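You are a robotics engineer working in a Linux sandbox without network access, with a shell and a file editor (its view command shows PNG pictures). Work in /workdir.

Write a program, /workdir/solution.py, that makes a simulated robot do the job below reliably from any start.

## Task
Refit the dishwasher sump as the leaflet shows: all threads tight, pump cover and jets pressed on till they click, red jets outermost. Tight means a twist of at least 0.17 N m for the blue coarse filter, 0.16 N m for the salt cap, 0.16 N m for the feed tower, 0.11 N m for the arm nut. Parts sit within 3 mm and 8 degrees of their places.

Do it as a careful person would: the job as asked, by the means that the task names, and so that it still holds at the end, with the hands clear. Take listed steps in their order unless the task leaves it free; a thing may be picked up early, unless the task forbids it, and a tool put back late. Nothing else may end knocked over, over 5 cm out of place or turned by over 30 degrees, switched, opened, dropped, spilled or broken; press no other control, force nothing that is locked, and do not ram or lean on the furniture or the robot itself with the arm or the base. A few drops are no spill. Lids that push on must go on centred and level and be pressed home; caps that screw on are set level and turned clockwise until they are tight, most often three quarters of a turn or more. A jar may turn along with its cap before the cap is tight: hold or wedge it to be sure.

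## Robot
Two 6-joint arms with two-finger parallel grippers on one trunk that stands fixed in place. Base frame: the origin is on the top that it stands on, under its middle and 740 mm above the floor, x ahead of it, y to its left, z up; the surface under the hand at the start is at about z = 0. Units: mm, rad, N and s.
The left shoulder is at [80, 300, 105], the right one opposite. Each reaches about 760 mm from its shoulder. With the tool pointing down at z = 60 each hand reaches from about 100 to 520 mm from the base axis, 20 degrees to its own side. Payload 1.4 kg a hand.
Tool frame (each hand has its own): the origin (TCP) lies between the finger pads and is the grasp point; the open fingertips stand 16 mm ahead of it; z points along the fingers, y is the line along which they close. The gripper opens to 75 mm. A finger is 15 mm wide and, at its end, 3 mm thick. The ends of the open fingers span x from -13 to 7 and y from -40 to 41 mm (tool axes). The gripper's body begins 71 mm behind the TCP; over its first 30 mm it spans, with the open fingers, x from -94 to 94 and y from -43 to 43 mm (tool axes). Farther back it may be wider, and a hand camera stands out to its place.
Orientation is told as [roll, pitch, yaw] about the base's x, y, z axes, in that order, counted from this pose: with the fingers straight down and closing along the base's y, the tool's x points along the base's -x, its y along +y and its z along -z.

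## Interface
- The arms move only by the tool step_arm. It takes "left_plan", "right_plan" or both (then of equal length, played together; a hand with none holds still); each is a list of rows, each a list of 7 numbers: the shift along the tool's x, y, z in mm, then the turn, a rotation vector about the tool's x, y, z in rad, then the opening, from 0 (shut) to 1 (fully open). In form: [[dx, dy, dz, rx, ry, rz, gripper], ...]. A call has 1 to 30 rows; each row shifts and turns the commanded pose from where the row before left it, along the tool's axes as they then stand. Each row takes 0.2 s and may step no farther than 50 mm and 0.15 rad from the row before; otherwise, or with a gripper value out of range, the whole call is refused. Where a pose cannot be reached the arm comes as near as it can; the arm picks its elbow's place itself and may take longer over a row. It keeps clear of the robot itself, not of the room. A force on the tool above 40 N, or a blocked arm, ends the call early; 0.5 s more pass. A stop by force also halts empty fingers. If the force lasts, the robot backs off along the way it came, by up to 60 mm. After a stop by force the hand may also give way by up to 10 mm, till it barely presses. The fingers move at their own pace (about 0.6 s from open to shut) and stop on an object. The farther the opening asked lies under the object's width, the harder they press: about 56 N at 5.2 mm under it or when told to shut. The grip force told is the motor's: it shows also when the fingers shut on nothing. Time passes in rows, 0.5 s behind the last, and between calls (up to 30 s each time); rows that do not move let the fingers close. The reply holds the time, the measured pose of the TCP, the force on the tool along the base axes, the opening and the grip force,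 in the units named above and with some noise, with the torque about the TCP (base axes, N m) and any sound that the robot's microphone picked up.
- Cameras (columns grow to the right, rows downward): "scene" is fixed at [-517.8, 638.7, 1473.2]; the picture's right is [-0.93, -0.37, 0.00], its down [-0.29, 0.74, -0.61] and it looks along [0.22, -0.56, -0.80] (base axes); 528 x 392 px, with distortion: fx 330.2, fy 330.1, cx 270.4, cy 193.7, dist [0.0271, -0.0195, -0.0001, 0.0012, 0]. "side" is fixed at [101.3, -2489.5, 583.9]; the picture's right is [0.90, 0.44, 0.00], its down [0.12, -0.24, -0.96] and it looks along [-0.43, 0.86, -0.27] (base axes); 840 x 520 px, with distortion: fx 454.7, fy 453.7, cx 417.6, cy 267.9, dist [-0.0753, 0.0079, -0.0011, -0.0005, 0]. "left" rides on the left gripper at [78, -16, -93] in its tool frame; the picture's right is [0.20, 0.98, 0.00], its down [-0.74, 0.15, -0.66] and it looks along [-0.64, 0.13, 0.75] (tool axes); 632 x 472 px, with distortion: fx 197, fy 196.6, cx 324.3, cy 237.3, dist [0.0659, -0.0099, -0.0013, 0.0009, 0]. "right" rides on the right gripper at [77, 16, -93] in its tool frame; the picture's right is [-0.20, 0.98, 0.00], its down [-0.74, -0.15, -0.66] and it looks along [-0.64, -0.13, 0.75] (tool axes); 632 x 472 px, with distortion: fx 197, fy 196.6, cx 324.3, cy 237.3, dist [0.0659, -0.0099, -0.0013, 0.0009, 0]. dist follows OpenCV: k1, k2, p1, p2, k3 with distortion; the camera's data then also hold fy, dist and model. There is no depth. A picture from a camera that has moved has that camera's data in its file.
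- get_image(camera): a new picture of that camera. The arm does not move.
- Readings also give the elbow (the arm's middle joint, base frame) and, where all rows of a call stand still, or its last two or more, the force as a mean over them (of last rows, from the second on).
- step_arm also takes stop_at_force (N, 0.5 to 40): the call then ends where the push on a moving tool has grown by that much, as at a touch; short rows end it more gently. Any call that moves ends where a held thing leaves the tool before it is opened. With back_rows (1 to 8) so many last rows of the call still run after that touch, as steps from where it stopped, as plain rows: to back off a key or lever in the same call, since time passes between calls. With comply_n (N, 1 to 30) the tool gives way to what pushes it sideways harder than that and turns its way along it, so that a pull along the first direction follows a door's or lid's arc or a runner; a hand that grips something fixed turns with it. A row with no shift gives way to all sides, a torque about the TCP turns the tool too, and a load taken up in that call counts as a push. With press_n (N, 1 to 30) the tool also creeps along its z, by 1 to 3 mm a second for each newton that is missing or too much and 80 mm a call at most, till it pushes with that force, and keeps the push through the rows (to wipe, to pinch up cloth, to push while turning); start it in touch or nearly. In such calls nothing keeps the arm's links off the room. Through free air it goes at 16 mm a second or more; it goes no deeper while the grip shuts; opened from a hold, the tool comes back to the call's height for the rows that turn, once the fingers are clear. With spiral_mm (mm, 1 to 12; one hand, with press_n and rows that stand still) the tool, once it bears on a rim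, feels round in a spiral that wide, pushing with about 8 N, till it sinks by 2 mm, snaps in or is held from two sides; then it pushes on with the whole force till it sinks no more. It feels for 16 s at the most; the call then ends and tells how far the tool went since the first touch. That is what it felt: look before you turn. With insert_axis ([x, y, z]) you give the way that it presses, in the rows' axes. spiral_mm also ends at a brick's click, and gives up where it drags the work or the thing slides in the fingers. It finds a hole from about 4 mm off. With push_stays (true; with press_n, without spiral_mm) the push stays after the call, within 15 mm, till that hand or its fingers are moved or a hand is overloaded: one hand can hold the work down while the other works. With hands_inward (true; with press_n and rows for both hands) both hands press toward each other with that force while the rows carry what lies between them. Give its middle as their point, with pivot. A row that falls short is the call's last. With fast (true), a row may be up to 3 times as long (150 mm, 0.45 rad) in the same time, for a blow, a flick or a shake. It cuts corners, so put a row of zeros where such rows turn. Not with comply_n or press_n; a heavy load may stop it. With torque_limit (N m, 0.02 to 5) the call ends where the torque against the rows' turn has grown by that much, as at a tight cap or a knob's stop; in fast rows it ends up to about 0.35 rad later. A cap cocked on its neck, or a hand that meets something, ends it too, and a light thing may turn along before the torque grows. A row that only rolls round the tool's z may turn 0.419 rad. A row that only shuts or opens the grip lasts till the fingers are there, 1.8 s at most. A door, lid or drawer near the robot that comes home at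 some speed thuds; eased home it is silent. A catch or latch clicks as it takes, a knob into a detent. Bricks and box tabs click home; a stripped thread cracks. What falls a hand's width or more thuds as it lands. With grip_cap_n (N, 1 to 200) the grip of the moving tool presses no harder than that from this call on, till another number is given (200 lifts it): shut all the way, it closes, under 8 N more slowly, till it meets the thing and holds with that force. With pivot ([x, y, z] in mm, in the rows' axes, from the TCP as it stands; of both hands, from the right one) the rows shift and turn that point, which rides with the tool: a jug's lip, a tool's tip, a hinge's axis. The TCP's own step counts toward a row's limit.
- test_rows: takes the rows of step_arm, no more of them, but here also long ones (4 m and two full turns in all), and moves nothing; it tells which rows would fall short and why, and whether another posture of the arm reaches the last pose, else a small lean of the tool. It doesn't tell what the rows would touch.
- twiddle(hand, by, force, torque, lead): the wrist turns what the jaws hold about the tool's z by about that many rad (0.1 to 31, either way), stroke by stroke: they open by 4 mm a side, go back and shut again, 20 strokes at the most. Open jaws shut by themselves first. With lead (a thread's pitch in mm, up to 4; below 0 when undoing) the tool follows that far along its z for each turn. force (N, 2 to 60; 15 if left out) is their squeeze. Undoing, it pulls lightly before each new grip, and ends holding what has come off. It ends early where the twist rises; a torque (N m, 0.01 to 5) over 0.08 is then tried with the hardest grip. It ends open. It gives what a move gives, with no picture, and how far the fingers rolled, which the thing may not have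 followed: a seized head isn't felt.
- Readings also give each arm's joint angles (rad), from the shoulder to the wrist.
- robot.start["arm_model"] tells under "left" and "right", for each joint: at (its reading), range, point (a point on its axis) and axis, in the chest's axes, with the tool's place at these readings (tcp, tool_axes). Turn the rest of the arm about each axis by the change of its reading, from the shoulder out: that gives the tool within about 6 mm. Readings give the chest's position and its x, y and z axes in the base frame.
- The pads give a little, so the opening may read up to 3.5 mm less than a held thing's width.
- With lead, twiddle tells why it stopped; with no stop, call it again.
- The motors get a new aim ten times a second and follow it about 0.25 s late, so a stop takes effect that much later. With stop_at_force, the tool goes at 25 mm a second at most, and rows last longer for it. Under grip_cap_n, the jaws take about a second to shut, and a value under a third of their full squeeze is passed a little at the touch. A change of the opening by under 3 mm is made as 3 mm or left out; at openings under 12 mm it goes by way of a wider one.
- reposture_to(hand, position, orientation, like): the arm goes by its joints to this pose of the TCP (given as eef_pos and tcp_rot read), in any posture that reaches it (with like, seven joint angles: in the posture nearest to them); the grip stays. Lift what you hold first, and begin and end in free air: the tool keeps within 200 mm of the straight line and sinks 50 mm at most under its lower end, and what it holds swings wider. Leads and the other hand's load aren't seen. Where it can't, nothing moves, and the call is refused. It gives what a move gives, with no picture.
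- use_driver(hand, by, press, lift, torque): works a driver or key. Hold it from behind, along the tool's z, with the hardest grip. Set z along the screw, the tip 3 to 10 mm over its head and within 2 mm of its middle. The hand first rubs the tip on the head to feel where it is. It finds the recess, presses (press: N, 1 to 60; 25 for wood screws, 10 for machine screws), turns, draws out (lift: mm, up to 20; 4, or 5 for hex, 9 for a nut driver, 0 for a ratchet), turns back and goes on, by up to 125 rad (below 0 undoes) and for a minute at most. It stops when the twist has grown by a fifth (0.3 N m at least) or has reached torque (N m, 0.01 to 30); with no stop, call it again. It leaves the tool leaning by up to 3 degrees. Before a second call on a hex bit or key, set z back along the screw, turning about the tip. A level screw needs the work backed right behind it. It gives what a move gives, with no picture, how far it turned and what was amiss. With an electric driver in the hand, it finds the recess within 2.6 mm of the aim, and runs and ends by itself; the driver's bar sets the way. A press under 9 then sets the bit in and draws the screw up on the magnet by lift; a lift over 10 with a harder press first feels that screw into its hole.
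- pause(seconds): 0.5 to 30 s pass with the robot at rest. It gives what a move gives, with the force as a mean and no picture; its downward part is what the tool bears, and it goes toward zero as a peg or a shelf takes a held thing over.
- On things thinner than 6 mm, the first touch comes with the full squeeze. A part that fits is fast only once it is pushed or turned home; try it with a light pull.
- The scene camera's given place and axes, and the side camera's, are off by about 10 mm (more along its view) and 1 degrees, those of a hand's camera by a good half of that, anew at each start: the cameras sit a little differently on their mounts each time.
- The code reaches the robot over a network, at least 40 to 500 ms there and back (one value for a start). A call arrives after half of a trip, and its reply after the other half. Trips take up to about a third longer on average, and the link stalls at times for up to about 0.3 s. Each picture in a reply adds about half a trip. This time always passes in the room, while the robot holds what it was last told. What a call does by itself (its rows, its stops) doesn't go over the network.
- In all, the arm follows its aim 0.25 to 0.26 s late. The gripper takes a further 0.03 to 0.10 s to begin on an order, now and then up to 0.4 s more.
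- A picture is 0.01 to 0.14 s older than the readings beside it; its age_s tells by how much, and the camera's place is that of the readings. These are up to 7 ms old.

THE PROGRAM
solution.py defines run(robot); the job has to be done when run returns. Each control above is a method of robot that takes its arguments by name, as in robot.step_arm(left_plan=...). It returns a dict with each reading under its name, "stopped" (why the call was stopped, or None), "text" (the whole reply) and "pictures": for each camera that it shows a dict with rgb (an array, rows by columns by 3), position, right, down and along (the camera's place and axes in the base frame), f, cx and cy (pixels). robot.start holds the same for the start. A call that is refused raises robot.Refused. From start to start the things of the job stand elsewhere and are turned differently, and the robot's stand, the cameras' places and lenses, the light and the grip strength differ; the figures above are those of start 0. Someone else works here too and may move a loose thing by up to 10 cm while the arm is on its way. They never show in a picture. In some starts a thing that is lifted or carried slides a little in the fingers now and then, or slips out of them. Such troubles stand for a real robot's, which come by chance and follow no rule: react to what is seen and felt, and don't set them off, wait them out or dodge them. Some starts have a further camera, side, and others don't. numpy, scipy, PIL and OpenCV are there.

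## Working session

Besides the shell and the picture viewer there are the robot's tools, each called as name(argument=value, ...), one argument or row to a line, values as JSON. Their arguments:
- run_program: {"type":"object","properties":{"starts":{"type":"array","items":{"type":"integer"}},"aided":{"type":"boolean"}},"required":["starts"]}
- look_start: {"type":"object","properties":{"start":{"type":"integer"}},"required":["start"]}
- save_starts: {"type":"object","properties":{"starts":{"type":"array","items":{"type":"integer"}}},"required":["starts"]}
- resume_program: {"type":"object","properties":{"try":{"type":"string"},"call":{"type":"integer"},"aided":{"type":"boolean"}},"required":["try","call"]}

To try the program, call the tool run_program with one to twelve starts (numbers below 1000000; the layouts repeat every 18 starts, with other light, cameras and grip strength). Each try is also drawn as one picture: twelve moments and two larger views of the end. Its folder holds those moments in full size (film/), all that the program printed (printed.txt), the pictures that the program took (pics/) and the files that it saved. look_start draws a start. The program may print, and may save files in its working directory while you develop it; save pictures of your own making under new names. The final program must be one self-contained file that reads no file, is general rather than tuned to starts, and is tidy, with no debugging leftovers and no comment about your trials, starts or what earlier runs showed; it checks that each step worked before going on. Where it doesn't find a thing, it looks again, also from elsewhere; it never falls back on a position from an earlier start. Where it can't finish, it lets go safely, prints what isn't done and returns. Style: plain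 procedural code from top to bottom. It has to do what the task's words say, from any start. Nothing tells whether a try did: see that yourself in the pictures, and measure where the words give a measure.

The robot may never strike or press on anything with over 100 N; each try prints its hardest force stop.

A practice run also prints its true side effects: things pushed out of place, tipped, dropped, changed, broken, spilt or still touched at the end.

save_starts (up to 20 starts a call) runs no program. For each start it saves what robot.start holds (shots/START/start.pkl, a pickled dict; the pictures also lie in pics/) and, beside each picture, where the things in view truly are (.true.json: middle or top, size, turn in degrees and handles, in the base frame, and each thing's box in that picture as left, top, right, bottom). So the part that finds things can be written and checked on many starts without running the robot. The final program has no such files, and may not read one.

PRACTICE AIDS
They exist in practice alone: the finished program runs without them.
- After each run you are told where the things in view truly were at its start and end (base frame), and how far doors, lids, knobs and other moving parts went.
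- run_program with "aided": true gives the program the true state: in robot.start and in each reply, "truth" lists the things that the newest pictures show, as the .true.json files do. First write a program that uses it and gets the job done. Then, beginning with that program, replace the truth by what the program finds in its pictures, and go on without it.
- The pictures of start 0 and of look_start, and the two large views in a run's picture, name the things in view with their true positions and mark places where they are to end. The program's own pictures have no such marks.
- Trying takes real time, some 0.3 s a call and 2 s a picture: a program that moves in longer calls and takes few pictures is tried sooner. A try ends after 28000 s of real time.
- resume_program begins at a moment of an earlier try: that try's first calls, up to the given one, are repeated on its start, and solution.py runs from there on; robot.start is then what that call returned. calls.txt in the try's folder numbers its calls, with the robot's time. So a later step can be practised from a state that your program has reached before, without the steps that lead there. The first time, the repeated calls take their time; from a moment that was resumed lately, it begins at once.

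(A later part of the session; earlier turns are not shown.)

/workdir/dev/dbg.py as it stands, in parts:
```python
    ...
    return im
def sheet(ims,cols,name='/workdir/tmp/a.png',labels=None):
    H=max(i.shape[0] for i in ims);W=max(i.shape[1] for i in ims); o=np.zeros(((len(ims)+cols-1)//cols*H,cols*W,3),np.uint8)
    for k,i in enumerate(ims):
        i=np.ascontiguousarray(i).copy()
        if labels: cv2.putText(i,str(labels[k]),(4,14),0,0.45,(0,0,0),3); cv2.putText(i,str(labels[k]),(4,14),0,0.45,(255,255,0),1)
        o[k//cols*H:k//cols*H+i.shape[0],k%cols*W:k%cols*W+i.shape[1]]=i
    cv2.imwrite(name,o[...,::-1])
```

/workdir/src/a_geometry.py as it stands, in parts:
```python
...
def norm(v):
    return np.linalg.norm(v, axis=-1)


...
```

```bash
cd /workdir; cat > dev/sn.py <<'E'
import sys,glob,cv2,numpy as np
# sn.py run cols start:first-last ...
run=sys.argv[1]; cols=int(sys.argv[2]); ims=[]
for a in sys.argv[3:]:
    s,rs=a.split(':')
    for r in rs.split(','):
        lo,hi=(r.split('-')*2)[:2]
        for k in range(int(lo),int(hi)+1):
            for f in glob.glob(f'/workdir/runs/{run}_start{s}/snaps/{k:03d}_*'):
                im=cv2.imread(f); cv2.putText(im,s,(3,im.shape[0]-5),0,0.45,(0,0,255),1); ims.append(im)
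H,W=ims[0].shape[:2]; o=np.zeros(((len(ims)+cols-1)//cols*H,cols*W,3),np.uint8)
for k,i in enumerate(ims): o[k//cols*H:k//cols*H+H,k%cols*W:k%cols*W+W]=i
cv2.imwrite('/workdir/tmp/a.png',o)
E
python dev/sn.py 015 6 18:1-9 23:5-7 20:96 25:88,109 31:29 34:127,130; ls runs/015_start18/pics | head -30; sed -n 1,40p runs/015_start18/log.txt | cut -c1-200
```

```text
000_left.json
000_left.png
000_right.json
000_right.png
000_scene.json
000_scene.png
000_side.json
000_side.png
002_left.json
002_left.png
004_left.json
004_left.png
007_left.json
007_left.png
010_left.json
010_left.png
012_left.json
012_left.png
015_left.json
015_left.png
017_right.json
017_right.png
020_right.json
020_right.png
022_right.json
022_right.png
025_right.json
025_right.png
027_right.json
027_right.png
KEEP 24
PART flat sieve call 24 t 35.80 wall 379.80 cpu 62.12 MB 266
    sump 0 34 0.73 [0.0 0.0 0.0]
    sump 0 0 0.00 [0.0 0.0 0.0]
  inspect [434.8 244.0 17.4] left ((0.49 [434.3 243.5 22.4] 0.44) (0.48 [434.2 243.5 22.5] 0.67) (0.48 [434.2 243.5 22.5] 0.66) (0.48 [434.2 243.5 22.5] 0.69))
      #1 p14 inspect 0.49: mine-true [0.1 0.3 3.4] true [433.0, 245.0, 19.0] tilt 0 yaw -90.0 [11.0, 27.0]
      #2 p14 inspect 0.49: mine-true [0.1 0.3 3.4] true [433.0, 245.0, 19.0] tilt 0 yaw -90.0 [11.0, 27.0]
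  plan left 2.52 lean 10.00 59.60 joints (-0.14 0.49 1.56 0.97 -0.02 -0.09) False
    sump 0 91 0.69 [0.0 0.0 0.0]
  again [0.7 0.7 -2.5] 0.63 325 0.92
      #3 p15 again 0.63: mine-true [0.7 0.3 -0.7] true [433.0, 245.0, 19.0] tilt 0 yaw -90.0 [11.0, 27.0]
    sump 0 44 0.58 [0.0 0.0 0.0]
  again [0.4 0.3 -0.7] 0.63 358 0.87
      #4 p16 again 0.63: mine-true [1.1 0.6 -1.4] true [433.0, 245.0, 19.0] tilt 0 yaw -90.0 [11.0, 27.0]
  grip left miss [-0.3 0.1 1.2] width 57.80 59.60 F [1.1 0.7 1.1]
    sump 0 93 0.67 [0.0 0.0 0.0]
  load [0.1 -0.1 -0.3 -0.2 -0.2 0.0] 0.54 339 y -0.06
      #5 p17 load 0.54: mine-true [1.0 0.7 -0.8] true [430.0, 245.0, 57.0] tilt 0 yaw -90.0 [49.0, 65.0]
    sump 0 392 0.65 [0.0 0.0 0.0]
  load [0.3 -0.2 -0.6 0.1 0.0 -0.0] 0.57 339 y -0.27
      #6 p18 load 0.57: mine-true [-0.1 -0.2 0.2] true [382.0, 94.0, 68.0] tilt 0 yaw -117.0 [60.0, 76.0]
  hover [0.1 -0.2 20.1] 0.31 rim 14.80 bearing 0.00
    lower 13.07 [-0.0 0.2 12.6] F [0.6 -0.3 0.1]
    lower 5.63 [-0.3 0.4 5.3] F [-0.3 1.3 0.5]
    lower -1.72 [0.3 0.3 0.5] F [0.8 0.2 4.4]
    lower -4.00 [0.3 0.3 0.3] F [2.3 0.2 4.0]
    sump 0 440 0.62 [0.7 0.6 0.1]
  on seat snug [0.3 -0.1 -0.5] 0.56 free [3.7 -0.6 -7.0] 3.50 0.75 266
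      #7 p19 seat 0.75: mine-true [4.0 -0.1 -7.4] true [382.0, 92.0, 43.0] tilt 0 yaw -117.0 [35.0, 51.0]
SETBACK flat sieve it does not sit on its seat
    sump 0 394 0.67 [0.7 0.6 0.1]
    sump 0 397 0.65 [0.7 0.7 0.1]
  on seat snug [0.1 -0.3 -0.0] 0.62 free [0.1 -0.3 -0.0] 0.37 0.61 314
      #8 p21 seat 0.62: mine-true [0.1 -0.2 -0.4] true [382.0, 92.0, 43.0] tilt 0 yaw -117.0 [35.0, 51.0]
KEEP 51
PART salt strainer call 51 t 109.80 wall 497.97 cpu 68.46 MB 266
    sump 0 81 0.73 [0.7 0.7 0.1]
    sump 0 204 0.66 [0.6 0.6 0.1]
  inspect [318.5 -175.9 22.9] left ((0.77 [318.4 -174.7 23.8] 0.24) (0.77 [318.4 -174.7 23.8] 0.22) (0.77 [318.4 -174.7 23.8] 0.23) (0.77 [318.4 -174.7 23.8] 0.24))
      #9 p23 inspect 0.77: mine-true [-0.7 -0.3 -0.2] true [317.0, -173.0, 24.0] tilt 0 yaw 37.0 [11.0, 36.0]
```

View /workdir/tmp/a.png

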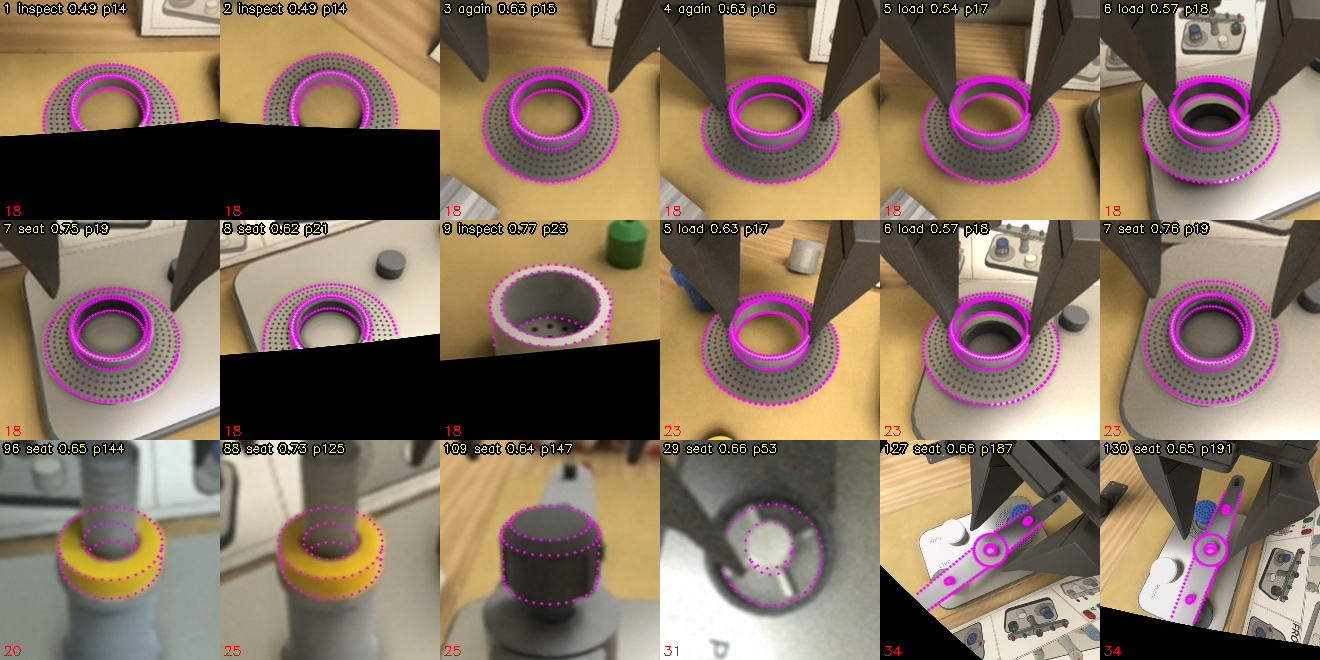

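```bash
cd /workdir; for s in 18 19 31 34; do echo "=== $s"; grep -v "    sump" runs/015_start$s/log.txt | grep -B7 -A12 "slipped" | cut -c1-190 | sed 's/  */ /g; s/mine-true/m-t/' | head -46; done
```

```text
=== 18
 stroke 334.51 [-36.3 -36.3] tz -0.07 F [-0.2 -0.3 0.3] [1.2 1.2 0.9] True
 stroke 338.52 [-40.4 -39.2] tz 0.16 F [-2.8 -0.9 4.1] [1.1 1.0 0.5] False
 ! 314 t 638.3 stopped in row 4 (left hand): the torque grew by the amount asked; the commanded pose is now the measured one
 stroke 350.09 [-51.9 -51.9] tz -0.22 F [-0.2 -1.3 3.7] [1.4 0.9 1.4] True
 stroke 354.10 [-55.9 -54.0] tz 0.25 F [-2.8 0.1 3.4] [1.3 0.9 1.0] False
 stroke 358.11 [-59.9 -57.4] tz 0.37 F [-3.7 -0.1 3.0] [1.3 0.7 1.1] False
 ! 317 t 642.2 stopped in row 1 (left hand): the held thing left the tool; the commanded pose is now the measured one
SETBACK coarse filter it slipped out of the fingers
 again [-2.3 -2.6 -3.6] 0.27 80 0.69
 #56 p81 again 0.27: m-t [-5.5 -1.1 5.4] true [382.0, 92.0, 63.0] tilt 0 yaw -158.0 [37.0, 89.0]
SETBACK coarse filter it is no longer where it was
 again [-2.1 -2.4 -3.6] 0.25 83 0.65
 #57 p82 again 0.25: m-t [-5.3 -0.9 5.4] true [382.0, 92.0, 63.0] tilt 0 yaw -158.0 [37.0, 89.0]
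SETBACK coarse filter it is no longer where it was
 again [-1.9 -3.0 -3.0] 0.26 83 0.65
 #58 p83 again 0.26: m-t [-5.2 -1.5 6.0] true [382.0, 92.0, 63.0] tilt 0 yaw -158.0 [37.0, 89.0]
SETBACK coarse filter it is no longer where it was
 again [-2.1 -2.6 -3.5] 0.28 81 0.66
 #59 p84 again 0.28: m-t [-5.4 -1.1 5.5] true [382.0, 92.0, 63.0] tilt 0 yaw -158.0 [37.0, 89.0]
SETBACK coarse filter it is no longer where it was
=== 19
 #3 p15 again 0.63: m-t [0.0 1.3 0.4] true [433.0, 195.0, 19.0] tilt 0 yaw -90.0 [11.0, 27.0]
 again [0.3 -0.3 -1.0] 0.63 359 0.89
 #4 p16 again 0.63: m-t [0.3 1.0 -0.6] true [433.0, 195.0, 19.0] tilt 0 yaw -90.0 [11.0, 27.0]
 grip left miss [0.2 -1.2 0.4] width 57.30 59.60 F [-1.2 0.4 -0.6]
 load [-0.7 0.1 -0.3 -0.6 -0.3 0.1] 0.58 340 y 0.07
 #5 p17 load 0.58: m-t [1.0 0.6 -0.1] true [429.0, 196.0, 57.0] tilt 1 yaw -90.0 [48.0, 66.0]
 ! 39 t 89.3 stopped in row 5 (left hand): the held thing left the tool; the commanded pose is now the measured one
SETBACK flat sieve it slipped out of the fingers
 inspect [399.7 92.3 91.3] left ((0.12 [428.5 91.8 61.8] 39.62) (0.11 [432.1 89.1 56.7] 37.09) (0.10 [430.8 86.9 71.8] 31.60) (0.10 [431.7 87.3 71.6] 33.19))
 #6 p19 inspect 0.12: m-t [8.5 -59.7 29.8] true [425.0, 143.0, 32.0] tilt 15 yaw -102.0 [8.0, 55.0]
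 #7 p19 inspect 0.12: m-t [8.5 -59.7 29.8] true [425.0, 143.0, 32.0] tilt 15 yaw -102.0 [8.0, 55.0]
 inspect [428.7 204.5 17.3] left ((0.31 [420.1 153.3 32.3] 13.47) (0.30 [416.4 156.5 36.6] 16.97) (0.30 [416.5 156.5 36.6] 16.77) (0.30 [416.4 156.6 36.8] 16.71))
 #8 p21 inspect 0.31: m-t [0.1 1.8 0.3] true [425.0, 143.0, 32.0] tilt 15 yaw -102.0 [8.0, 55.0]
 #9 p21 inspect 0.31: m-t [0.1 1.8 0.3] true [425.0, 143.0, 32.0] tilt 15 yaw -102.0 [8.0, 55.0]
 inspect [465.5 -357.9 13.8] right ()
 #10 p23 inspect 0.00: m-t [45.5 -509.3 -10.4] true [425.0, 143.0, 32.0] tilt 15 yaw -102.0 [8.0, 55.0]
 #11 p23 inspect 0.00: m-t [45.5 -509.3 -10.4] true [425.0, 143.0, 32.0] tilt 15 yaw -102.0 [8.0, 55.0]
 inspect [469.6 342.8 37.9] left ()
 #12 p25 inspect 0.00: m-t [49.6 191.4 13.7] true [425.0, 143.0, 32.0] tilt 15 yaw -102.0 [8.0, 55.0]
 #13 p25 inspect 0.00: m-t [49.6 191.4 13.7] true [425.0, 143.0, 32.0] tilt 15 yaw -102.0 [8.0, 55.0]
=== 31
 on seat snug [0.3 0.0 2.2] 0.54 free [1.0 0.6 2.5] 0.67 0.54 87
 #74 p135 seat 0.54: m-t [0.3 0.2 -1.9] true [332.0, 42.0, 67.0] tilt 0 yaw -88.0 [41.0, 93.0]
 again [-0.2 0.2 -0.4] 0.57 83 0.77
 #75 p136 again 0.57: m-t [-0.1 0.2 -2.4] true [332.0, 42.0, 67.0] tilt 0 yaw -88.0 [41.0, 93.0]
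 grip left miss [-0.4 -0.5 0.2] width 48.10 50.40 F [0.4 -1.5 1.5]
 stroke 240.00 [-60.0 -59.5] tz 0.07 F [-3.2 0.5 -1.3] [0.6 0.6 -6.0] False
 ! 423 t 822.8 stopped in row 2 (left hand): the held thing left the tool; the commanded pose is now the measured one
SETBACK coarse filter it slipped out of the fingers
 again [-1.8 0.1 -1.3] 0.28 82 0.75
 #76 p137 again 0.28: m-t [-1.6 -0.2 10.9] true [332.0, 42.0, 65.0] tilt 0 yaw 152.0 [39.0, 91.0]
SETBACK coarse filter it is no longer where it was
 again [-1.9 0.2 -1.1] 0.26 84 0.75
 #77 p138 again 0.26: m-t [-1.7 -0.2 11.2] true [332.0, 42.0, 65.0] tilt 0 yaw 152.0 [39.0, 91.0]
SETBACK coarse filter it is no longer where it was
 again [-2.0 -0.2 -1.3] 0.24 84 0.74
 #78 p139 again 0.24: m-t [-1.7 -0.5 11.0] true [332.0, 42.0, 65.0] tilt 0 yaw 152.0 [39.0, 91.0]
SETBACK coarse filter it is no longer where it was
 again [-1.8 -0.0 -1.1] 0.26 84 0.75
 #79 p140 again 0.26: m-t [-1.6 -0.3 11.2] true [332.0, 42.0, 65.0] tilt 0 yaw 152.0 [39.0, 91.0]
SETBACK coarse filter it is no longer where it was
=== 34
 #87 p147 again 0.54: m-t [-0.7 1.5 0.4] true [172.0, 689.0, 22.0] tilt 82 yaw 124.0 [-10.0, 55.0]
 again [0.9 -0.8 -0.3] 0.53 150 0.87
 #88 p148 again 0.53: m-t [0.2 0.8 0.3] true [172.0, 689.0, 22.0] tilt 82 yaw 124.0 [-10.0, 55.0]
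 grip left miss [-1.0 3.2 5.8] width 47.90 50.40 F [-3.3 -1.3 5.8]
 load [-30.5 -1.2 10.5 0.1 -40.9 0.2] 0.28 92 y -1.21
 #89 p149 load 0.28: m-t [-28.2 0.3 13.5] true [186.0, 691.0, 23.0] tilt 82 yaw -173.0 [-16.0, 62.0]
 ! 430 t 815.1 stopped in row 1 (left hand): the held thing left the tool; the commanded pose is now the measured one
SETBACK coarse filter it slipped out of the fingers
 inspect [158.8 688.0 56.2] left ((0.53 [164.2 685.7 24.5] 81.63) (0.53 [164.2 685.6 24.6] 81.64) (0.53 [164.3 685.6 24.5] 81.71) (0.53 [164.2 685.6 24.6] 81.60))
 #90 p151 inspect 0.53: m-t [0.7 1.1 1.5] true [168.0, 685.0, 23.0] tilt 82 yaw 86.0 [-7.0, 53.0]
 #91 p151 inspect 0.53: m-t [0.7 1.1 1.5] true [168.0, 685.0, 23.0] tilt 82 yaw 86.0 [-7.0, 53.0]
 plan left 6.81 lean 80.00 50.40 joints (1.49 0.64 1.33 1.02 0.19 -0.42) True
 again [-2.3 -0.0 -1.9] 0.48 168 0.91
 #92 p152 again 0.48: m-t [-1.1 1.4 -0.7] true [168.0, 685.0, 23.0] tilt 82 yaw 86.0 [-7.0, 53.0]
 again [1.3 0.1 0.3] 0.47 249 0.90
 #93 p153 again 0.47: m-t [-0.1 1.4 -0.4] true [168.0, 685.0, 23.0] tilt 82 yaw 86.0 [-7.0, 53.0]
 grip left miss [1.4 0.3 0.7] width 47.90 50.40 F [-0.2 0.3 1.9]
 load [0.3 0.5 -1.0 -0.1 0.8 0.3] 0.49 226 y 0.52
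 #94 p154 load 0.49: m-t [-0.6 1.8 1.1] true [163.0, 683.0, 57.0] tilt 82 yaw 87.0 [27.0, 87.0]
 put down [192.6 690.3 19.2] 82.00 0.74
```

```bash
cd /workdir; sed -n 412,428p runs/015_start31/calls.txt | tr '\n' ';'; echo; sed -n 310,322p runs/015_start18/calls.txt | tr '\n' ';'; echo; awk '/PART coarse/,/slipped/' runs/015_start31/log.txt | grep -v "    sump" | cut -c1-190 | sed 's/  */ /g; s/mine-true/m-t/' | tail -32; python dev/sn.py 015 6 31:72-77 18:52-57
```

```text
412 795.8 s step_arm;413 797.3 s step_arm;414 797.7 s get_image;415 803.5 s step_arm;416 803.9 s get_image;417 805.9 s step_arm;418 807.9 s step_arm;419 814.2 s step_arm;420 815.3 s step_arm;421 816.8 s step_arm;422 821.3 s step_arm;423 822.8 s step_arm;424 824.3 s step_arm;425 825.8 s step_arm;426 827.9 s step_arm;427 828.3 s get_image;428 830.1 s step_arm;
310 626.0 s step_arm;311 627.6 s step_arm;312 635.0 s step_arm;313 636.2 s step_arm;314 638.3 s step_arm;315 639.5 s step_arm;316 640.9 s step_arm;317 642.2 s step_arm;318 643.8 s step_arm;319 645.4 s step_arm;320 651.2 s step_arm;321 651.7 s get_image;322 653.5 s step_arm;
 inspect [358.1 298.7 35.7] left ((0.36 [359.0 299.3 36.1] 0.29) (0.35 [358.9 299.3 36.2] 0.23) (0.35 [358.8 299.3 36.3] 0.32) (0.34 [358.8 299.3 36.3] 0.33))
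 #66 p116 inspect 0.36: m-t [0.1 1.4 -0.9] true [356.0, 295.0, 37.0] tilt 0 yaw 12.0 [11.0, 63.0]
 #67 p116 inspect 0.36: m-t [0.1 1.4 -0.9] true [356.0, 295.0, 37.0] tilt 0 yaw 12.0 [11.0, 63.0]
 inspect [358.6 299.1 36.0] left ((0.47 [359.4 299.4 36.5] 0.11) (0.47 [359.0 299.4 36.8] 0.18) (0.44 [359.4 299.3 36.5] 0.55) (0.44 [359.3 299.5 36.6] 0.17))
 #68 p130 inspect 0.47: m-t [0.1 1.7 -0.5] true [356.0, 295.0, 37.0] tilt 0 yaw 12.0 [11.0, 63.0]
 #69 p130 inspect 0.47: m-t [0.1 1.7 -0.5] true [356.0, 295.0, 37.0] tilt 0 yaw 12.0 [11.0, 63.0]
 plan left 2.59 lean 20.00 50.40 joints (-0.02 -0.03 2.08 0.77 -0.01 -0.04) False
 again [2.0 -0.2 -0.9] 0.57 110 0.83
 #70 p131 again 0.57: m-t [1.7 1.5 -1.4] true [356.0, 295.0, 37.0] tilt 0 yaw 12.0 [11.0, 63.0]
 again [0.6 0.8 0.4] 0.58 142 0.80
 #71 p132 again 0.58: m-t [2.0 2.4 -1.0] true [356.0, 295.0, 37.0] tilt 0 yaw 12.0 [11.0, 63.0]
 grip left miss [0.8 0.1 -1.0] width 48.00 50.40 F [0.6 0.1 2.4]
 load [-2.2 -0.6 1.6 1.0 -1.6 -0.3] 0.57 120 y -0.59
 #72 p133 load 0.57: m-t [3.4 2.0 -1.0] true [350.0, 295.0, 75.0] tilt 1 yaw 12.0 [49.0, 101.0]
 load [0.7 -0.0 -0.6 -0.1 0.4 0.0] 0.56 121 y -0.59
 #73 p134 load 0.56: m-t [0.4 1.3 -2.5] true [331.0, 39.0, 114.0] tilt 3 yaw 31.0 [86.0, 141.0]
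 hover [-0.6 0.3 42.7] 0.10 rim 39.80 bearing 7.00
 lower 35.73 [-0.5 0.8 34.3] F [1.8 -1.6 0.8]
 lower 27.33 [-0.8 0.7 26.8] F [1.6 -0.9 0.7]
 lower 19.78 [0.2 0.7 19.5] F [-0.2 -0.4 -0.2]
 lower 12.48 [0.6 0.5 13.2] F [1.4 -1.6 0.6]
 lower 5.48 [0.7 0.4 6.1] F [-1.2 0.4 -0.1]
 lower 3.00 [0.9 0.9 3.3] F [-0.6 2.2 3.2]
 stroke 120.00 [-60.0 -59.4] tz 0.08 F [-1.2 1.1 -1.4] [0.8 -0.2 -5.5] False
 on seat snug [0.3 0.0 2.2] 0.54 free [1.0 0.6 2.5] 0.67 0.54 87
 #74 p135 seat 0.54: m-t [0.3 0.2 -1.9] true [332.0, 42.0, 67.0] tilt 0 yaw -88.0 [41.0, 93.0]
 again [-0.2 0.2 -0.4] 0.57 83 0.77
 #75 p136 again 0.57: m-t [-0.1 0.2 -2.4] true [332.0, 42.0, 67.0] tilt 0 yaw -88.0 [41.0, 93.0]
 grip left miss [-0.4 -0.5 0.2] width 48.10 50.40 F [0.4 -1.5 1.5]
 stroke 240.00 [-60.0 -59.5] tz 0.07 F [-3.2 0.5 -1.3] [0.6 0.6 -6.0] False
 ! 423 t 822.8 stopped in row 2 (left hand): the held thing left the tool; the commanded pose is now the measured one
SETBACK coarse filter it slipped out of the fingers
```

View /workdir/tmp/a.png

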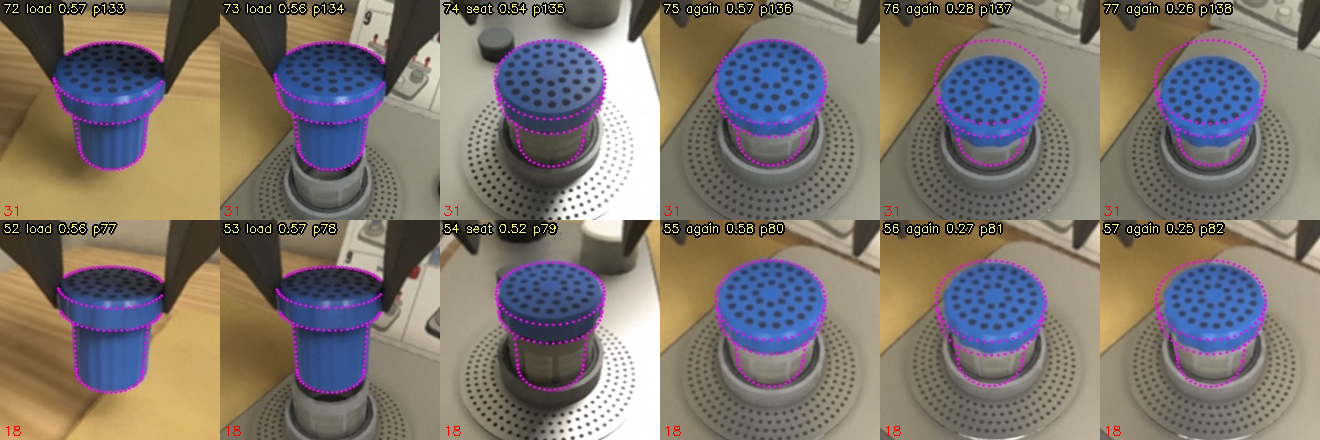

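```bash
cd /workdir; grep -E "^PART|SETBACK|  ! |plan|grip|    sump (6|25)" runs/015_start34/log.txt | cut -c1-170 | sed 's/  */ /g' | head -90; grep -n "    sump" runs/015_start34/log.txt | awk -F'[][]' '{split($2,a," "); k=int(a[1]/3)" "int(a[2]/3); if(k!=last) print; last=k}' | head -20
```

```text
PART flat sieve call 24 t 31.90 wall 343.38 cpu 60.13 MB 270
 plan left 2.51 lean 5.00 59.60 joints (0.48 0.67 1.28 1.04 -0.05 0.05) False
 grip left miss [0.6 -0.4 -1.3] width 57.80 59.60 F [0.7 0.5 0.4]
PART salt strainer call 47 t 92.40 wall 426.56 cpu 64.27 MB 270
 plan left 2.73 lean 10.00 36.40 joints (-0.58 0.71 1.14 1.04 -0.03 0.08) False
 grip left miss [-0.3 0.4 1.0] width 34.60 36.40 F [2.0 -1.2 2.5]
PART impeller call 69 t 124.40 wall 499.07 cpu 69.15 MB 270
SETBACK impeller no hand can take it where it lies
 plan left 2.54 lean 0.00 14 joints (-1.49 0.37 1.76 0.89 -0.57 -0.15) False
 grip left miss [-0.0 -1.4 0.5] width 12.50 14 F [-0.3 -2.2 0.4]
PART fine filter call 140 t 256.90 wall 743.04 cpu 95.59 MB 270
 plan left 2.97 lean 45.00 46.20 joints (0.59 0.90 0.87 0.77 -0.12 0.21) False
 grip left miss [-0.8 -0.2 -0.9] width 44.90 46.20 F [-1.7 -0.7 1.1]
PART pump cover call 203 t 368.10 wall 925.52 cpu 111.37 MB 270
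 plan left 2.51 lean 0.00 51.40 joints (-1.41 0.62 1.35 1.04 -0.28 0.03) False
 grip left miss [-0.7 -0.2 -1.4] width 48.80 51.40 F [-0.5 -0.4 1.4]
 ! 268 t 486.6 heard: snap
PART salt cap call 272 t 490.50 wall 1128.79 cpu 126.22 MB 270
 plan left 2.52 lean 10.00 53.00 joints (-0.88 0.57 1.39 0.94 -0.04 -0.08) False
 grip left miss [0.6 -0.1 0.7] width 50.80 53.00 F [-1.5 1.0 -0.2]
 ! 333 t 609.4 stopped in row 4 (left hand): the torque grew by the amount asked; the commanded pose is now the measured one
 grip left miss [-0.7 -0.3 -0.9] width 50.50 53.00 F [-0.4 -1.2 0.7]
 ! 374 t 720.8 stopped in row 19 (left hand): the torque grew by the amount asked; the commanded pose is now the measured one
 ! 381 t 737.3 stopped in row 20 (left hand): the torque grew by the amount asked; the commanded pose is now the measured one
PART coarse filter call 396 t 758.10 wall 1876.02 cpu 142.17 MB 273
 plan left 7.21 lean 90.00 50.40 joints (1.06 0.90 0.96 0.83 0.33 -0.52) True
 grip left miss [-0.4 0.4 -0.1] width 48.50 50.40 F [1.2 2.8 2.8]
 plan left 3.00 lean 35.00 50.40 joints (1.77 0.73 1.55 1.05 0.73 -1.21) False
 grip left miss [-1.0 3.2 5.8] width 47.90 50.40 F [-3.3 -1.3 5.8]
 ! 430 t 815.1 stopped in row 1 (left hand): the held thing left the tool; the commanded pose is now the measured one
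SETBACK coarse filter it slipped out of the fingers
 plan left 6.81 lean 80.00 50.40 joints (1.49 0.64 1.33 1.02 0.19 -0.42) True
 grip left miss [1.4 0.3 0.7] width 47.90 50.40 F [-0.2 0.3 1.9]
 plan left 2.99 lean 35.00 50.40 joints (1.76 0.73 1.54 1.04 0.74 -1.24) False
 grip left miss [0.6 -0.0 -1.7] width 47.90 50.40 F [-1.1 1.0 0.1]
 ! 479 t 893.7 stopped in row 5 (left hand): the torque grew by the amount asked; the commanded pose is now the measured one
 grip left miss [0.4 1.0 1.2] width 47.90 50.40 F [-1.4 0.7 0.4]
 ! 492 t 917.9 stopped in row 3 (left hand): the torque grew by the amount asked; the commanded pose is now the measured one
 ! 499 t 939.1 stopped in row 19 (left hand): the torque grew by the amount asked; the commanded pose is now the measured one
PART feed tower call 514 t 960.40 wall 2272.00 cpu 155.64 MB 273
 plan left 7.21 lean 60.00 16.20 joints (1.21 0.88 1.17 1.27 0.64 -0.35) False
 grip left miss [-0.5 0.9 1.2] width 14.90 16.20 F [-0.3 -1.3 0.4]
 ! 535 t 996.7 stopped in row 14 (left hand): the torque grew by the amount asked; the commanded pose is now the measured one
 grip left miss [0.2 -0.1 -2.2] width 32.30 34.20 F [0.5 0.7 1.1]
 ! 546 t 1020.0 stopped in row 19 (left hand): the torque grew by the amount asked; the commanded pose is now the measured one
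 ! 588 t 1132.7 stopped in row 7 (left hand): the torque grew by the amount asked; the commanded pose is now the measured one
PART bearing ring call 595 t 1140.30 wall 2622.67 cpu 161.80 MB 273
 plan left 2.58 lean 15.00 32.40 joints (0.81 -0.06 2.20 0.67 -0.04 0.09) False
 grip left miss [-1.1 -0.1 -2.6] width 30.70 32.40 F [-0.3 -0.6 0.9]
PART spray arm call 621 t 1174.50 wall 2689.94 cpu 164.46 MB 273
 plan left 4.04 lean -25.00 46.20 joints (0.72 -0.09 2.44 1.03 0.25 -0.77) False
 grip left miss [0.1 -0.9 -0.9] width 44.90 46.20 F [0.8 0.0 -0.7]
SETBACK spray arm it does not sit on its seat
 grip left miss [0.5 0.0 0.6] width 44.90 46.20 F [0.0 -0.3 0.6]
SETBACK spray arm it does not sit on its seat
PART arm nut call 671 t 1273.30 wall 2870.35 cpu 174.29 MB 273
 plan left 2.60 lean 20.00 30.60 joints (1.09 -0.25 2.44 0.55 -0.11 -0.16) False
 grip left miss [-0.4 -0.3 -1.9] width 28.70 30.60 F [-0.2 0.4 1.5]
SETBACK arm nut it does not sit on its seat
 plan left 2.62 lean 20.00 30.60 joints (-0.14 0.14 1.52 1.07 -0.02 0.15) False
 grip left miss [0.7 -0.4 0.2] width 29.00 30.60 F [0.2 0.3 3.3]
SETBACK arm nut it does not go onto its seat
 ! 766 t 1441.0 stops so far: 1 | stopped in row 7 (left hand): the arm was blocked; the commanded pose is now the measured one
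 ! 767 t 1444.6 stops so far: 2 | stopped in row 8 (left hand): the arm was blocked; the commanded pose is now the measured one
 ! 768 t 1447.2 stops so far: 2 | stopped in row 3 (left hand): the held thing left the tool; the commanded pose is now the measured one
 ! 769 t 1448.6 stops so far: 2
 ! 770 t 1450.1 stops so far: 2
 ! 771 t 1452.9 stops so far: 2
 ! 772 t 1454.0 stops so far: 2
PART end call 772 t 1454.00 wall 3388.61 cpu 184.03 MB 273
3:    sump 0 0 0.00 [0.0 0.0 0.0]
```

View /workdir/runs/015_start34/film.png

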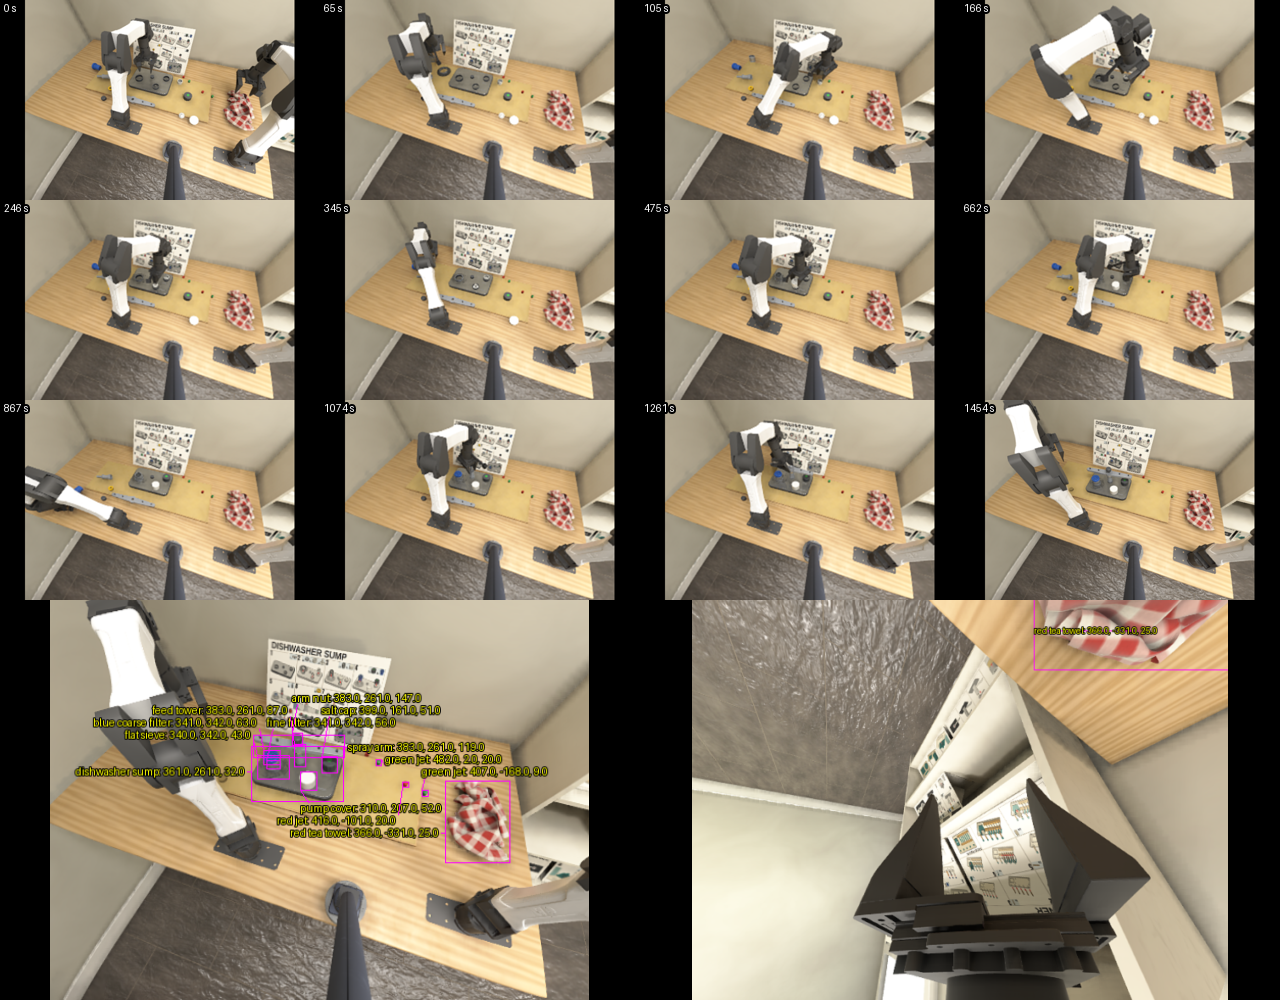

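```bash
cd /workdir; cat > dev/st.py <<'E'
import re,sys,glob,collections,numpy as np
run=sys.argv[1]; good=collections.defaultdict(list); bad=collections.defaultdict(list)
for f in sorted(glob.glob(f'/workdir/runs/{run}_start*/log.txt')):
    s=f.split('start')[1].split('/')[0]; last=None
    for l in open(f):
        if l.startswith('PART'): p=l[5:l.index(' call')]
        m=re.search(r'#(\d+) p(\d+) inspect ([\d.]+): mine-true \[(.*?)\].*tilt (\S+)',l)
        if m and m[2]!=last:
            last=m[2]; e=np.array(m[4].split(),float); sc=float(m[3])
            if np.linalg.norm(e)<9: good[p].append((sc,s,m[1],m[5]))
            elif sc>0.25: bad[p].append((sc,s,m[1],int(np.linalg.norm(e))))
for p in good:
    print(p,'| good',' '.join('%.2f'%g[0]+(f'({g[1]}#{g[2]},t{g[3]})' if g[0]<.43 else '') for g in sorted(good[p])),'| BAD',' '.join(f'{b[0]:.2f}({b[1]}#{b[2]},{b[3]}mm)' for b in sorted(bad[p])[::-1][:10]))
E
python dev/st.py 015
```

```text
flat sieve | good 0.31(19#8,t15) 0.39(20#9,t0) 0.43 0.45 0.47 0.49 0.51 0.51 0.59 0.61 0.69 0.72 0.74 0.78 | BAD 
salt strainer | good 0.31(20#16,t0) 0.39(20#24,t0) 0.45 0.53 0.54 0.58 0.59 0.62 0.63 0.65 0.74 0.77 0.85 0.88 | BAD 0.32(20#18,472mm)
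impeller | good 0.38(25#16,t0) 0.39(34#15,t31) 0.42(31#15,t26) 0.45 0.53 0.55 0.63 0.63 0.63 0.63 0.67 0.72 0.72 0.77 | BAD 0.70(34#25,17mm) 0.50(34#23,23mm)
fine filter | good 0.28(34#32,t18) 0.29(23#42,t24) 0.34(23#34,t24) 0.39(34#40,t18) 0.40(32#31,t0) 0.41(32#23,t0) 0.47 0.48 0.48 0.48 0.55 0.57 0.62 0.65 | BAD 0.38(29#43,223mm) 0.37(29#67,221mm) 0.30(29#112,225mm) 0.28(29#47,229mm) 0.28(23#56,260mm) 0.27(29#35,468mm) 0.26(23#48,452mm)
pump cover | good 0.38(31#38,t0) 0.39(35#32,t13) 0.40(34#47,t14) 0.41(22#30,t0) 0.57 0.58 0.58 0.59 0.61 0.62 0.63 0.71 0.71 | BAD 0.67(34#55,12mm) 0.38(31#40,398mm)
salt cap | good 0.31(31#53,t0) 0.34(34#62,t0) 0.39(22#45,t0) 0.40(35#47,t0) 0.45 0.46 0.47 0.47 0.50 0.57 0.57 0.60 0.60 0.61 | BAD 
coarse filter | good 0.33(35#72,t82) 0.35(35#74,t82) 0.36(31#66,t0) 0.39(19#66,t0) 0.39(19#68,t0) 0.39(31#64,t0) 0.40(18#46,t0) 0.40(35#70,t82) 0.42(18#48,t0) 0.45 0.45 0.46 0.47 0.51 0.52 0.53 0.54 0.54 0.59 0.59 | BAD 
feed tower | good 0.33(18#68,t0) 0.34(25#71,t0) 0.37(22#80,t0) 0.38(20#79,t91) 0.40(18#70,t0) 0.40(25#73,t0) 0.40(32#69,t0) 0.41(22#78,t0) 0.42(20#81,t91) 0.45 0.46 0.46 0.48 0.48 0.49 0.55 0.56 0.57 0.58 0.64 | BAD 
bearing ring | good 0.51 0.60 0.62 0.64 0.66 0.70 0.71 0.73 0.75 | BAD 
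spray arm | good 0.57 0.60 0.61 0.62 0.70 0.71 0.73 0.79 0.87 | BAD 
arm nut | good 0.30(19#108,t0) 0.32(22#105,t0) 0.33(20#109,t0) 0.36(32#111,t0) 0.36(32#117,t0) 0.36(32#125,t0) 0.36(32#129,t0) 0.36(32#137,t0) 0.37(32#113,t0) 0.38(20#117,t0) 0.38(32#96,t20) 0.40(19#120,t0) 0.40(26#78,t0) 0.41(26#86,t0) 0.41(32#104,t20) 0.43 0.44 0.46 0.48 0.49 0.49 0.49 0.49 0.51 0.54 0.54 0.55 0.56 0.56 0.57 0.57 0.60 0.60 0.62 0.62 0.63 0.64 0.66 | BAD 0.34(19#122,484mm)
```

```bash
cd /workdir; python dev/sn.py 015 6 20:16-17 25:16-17 34:15-16,23-26,32-33 23:34-35 32:23-24 31:38-39,53-54,66-67 18:68-69 20:109-110 29:43-44 34:55-56
```

```text
(no output)
```

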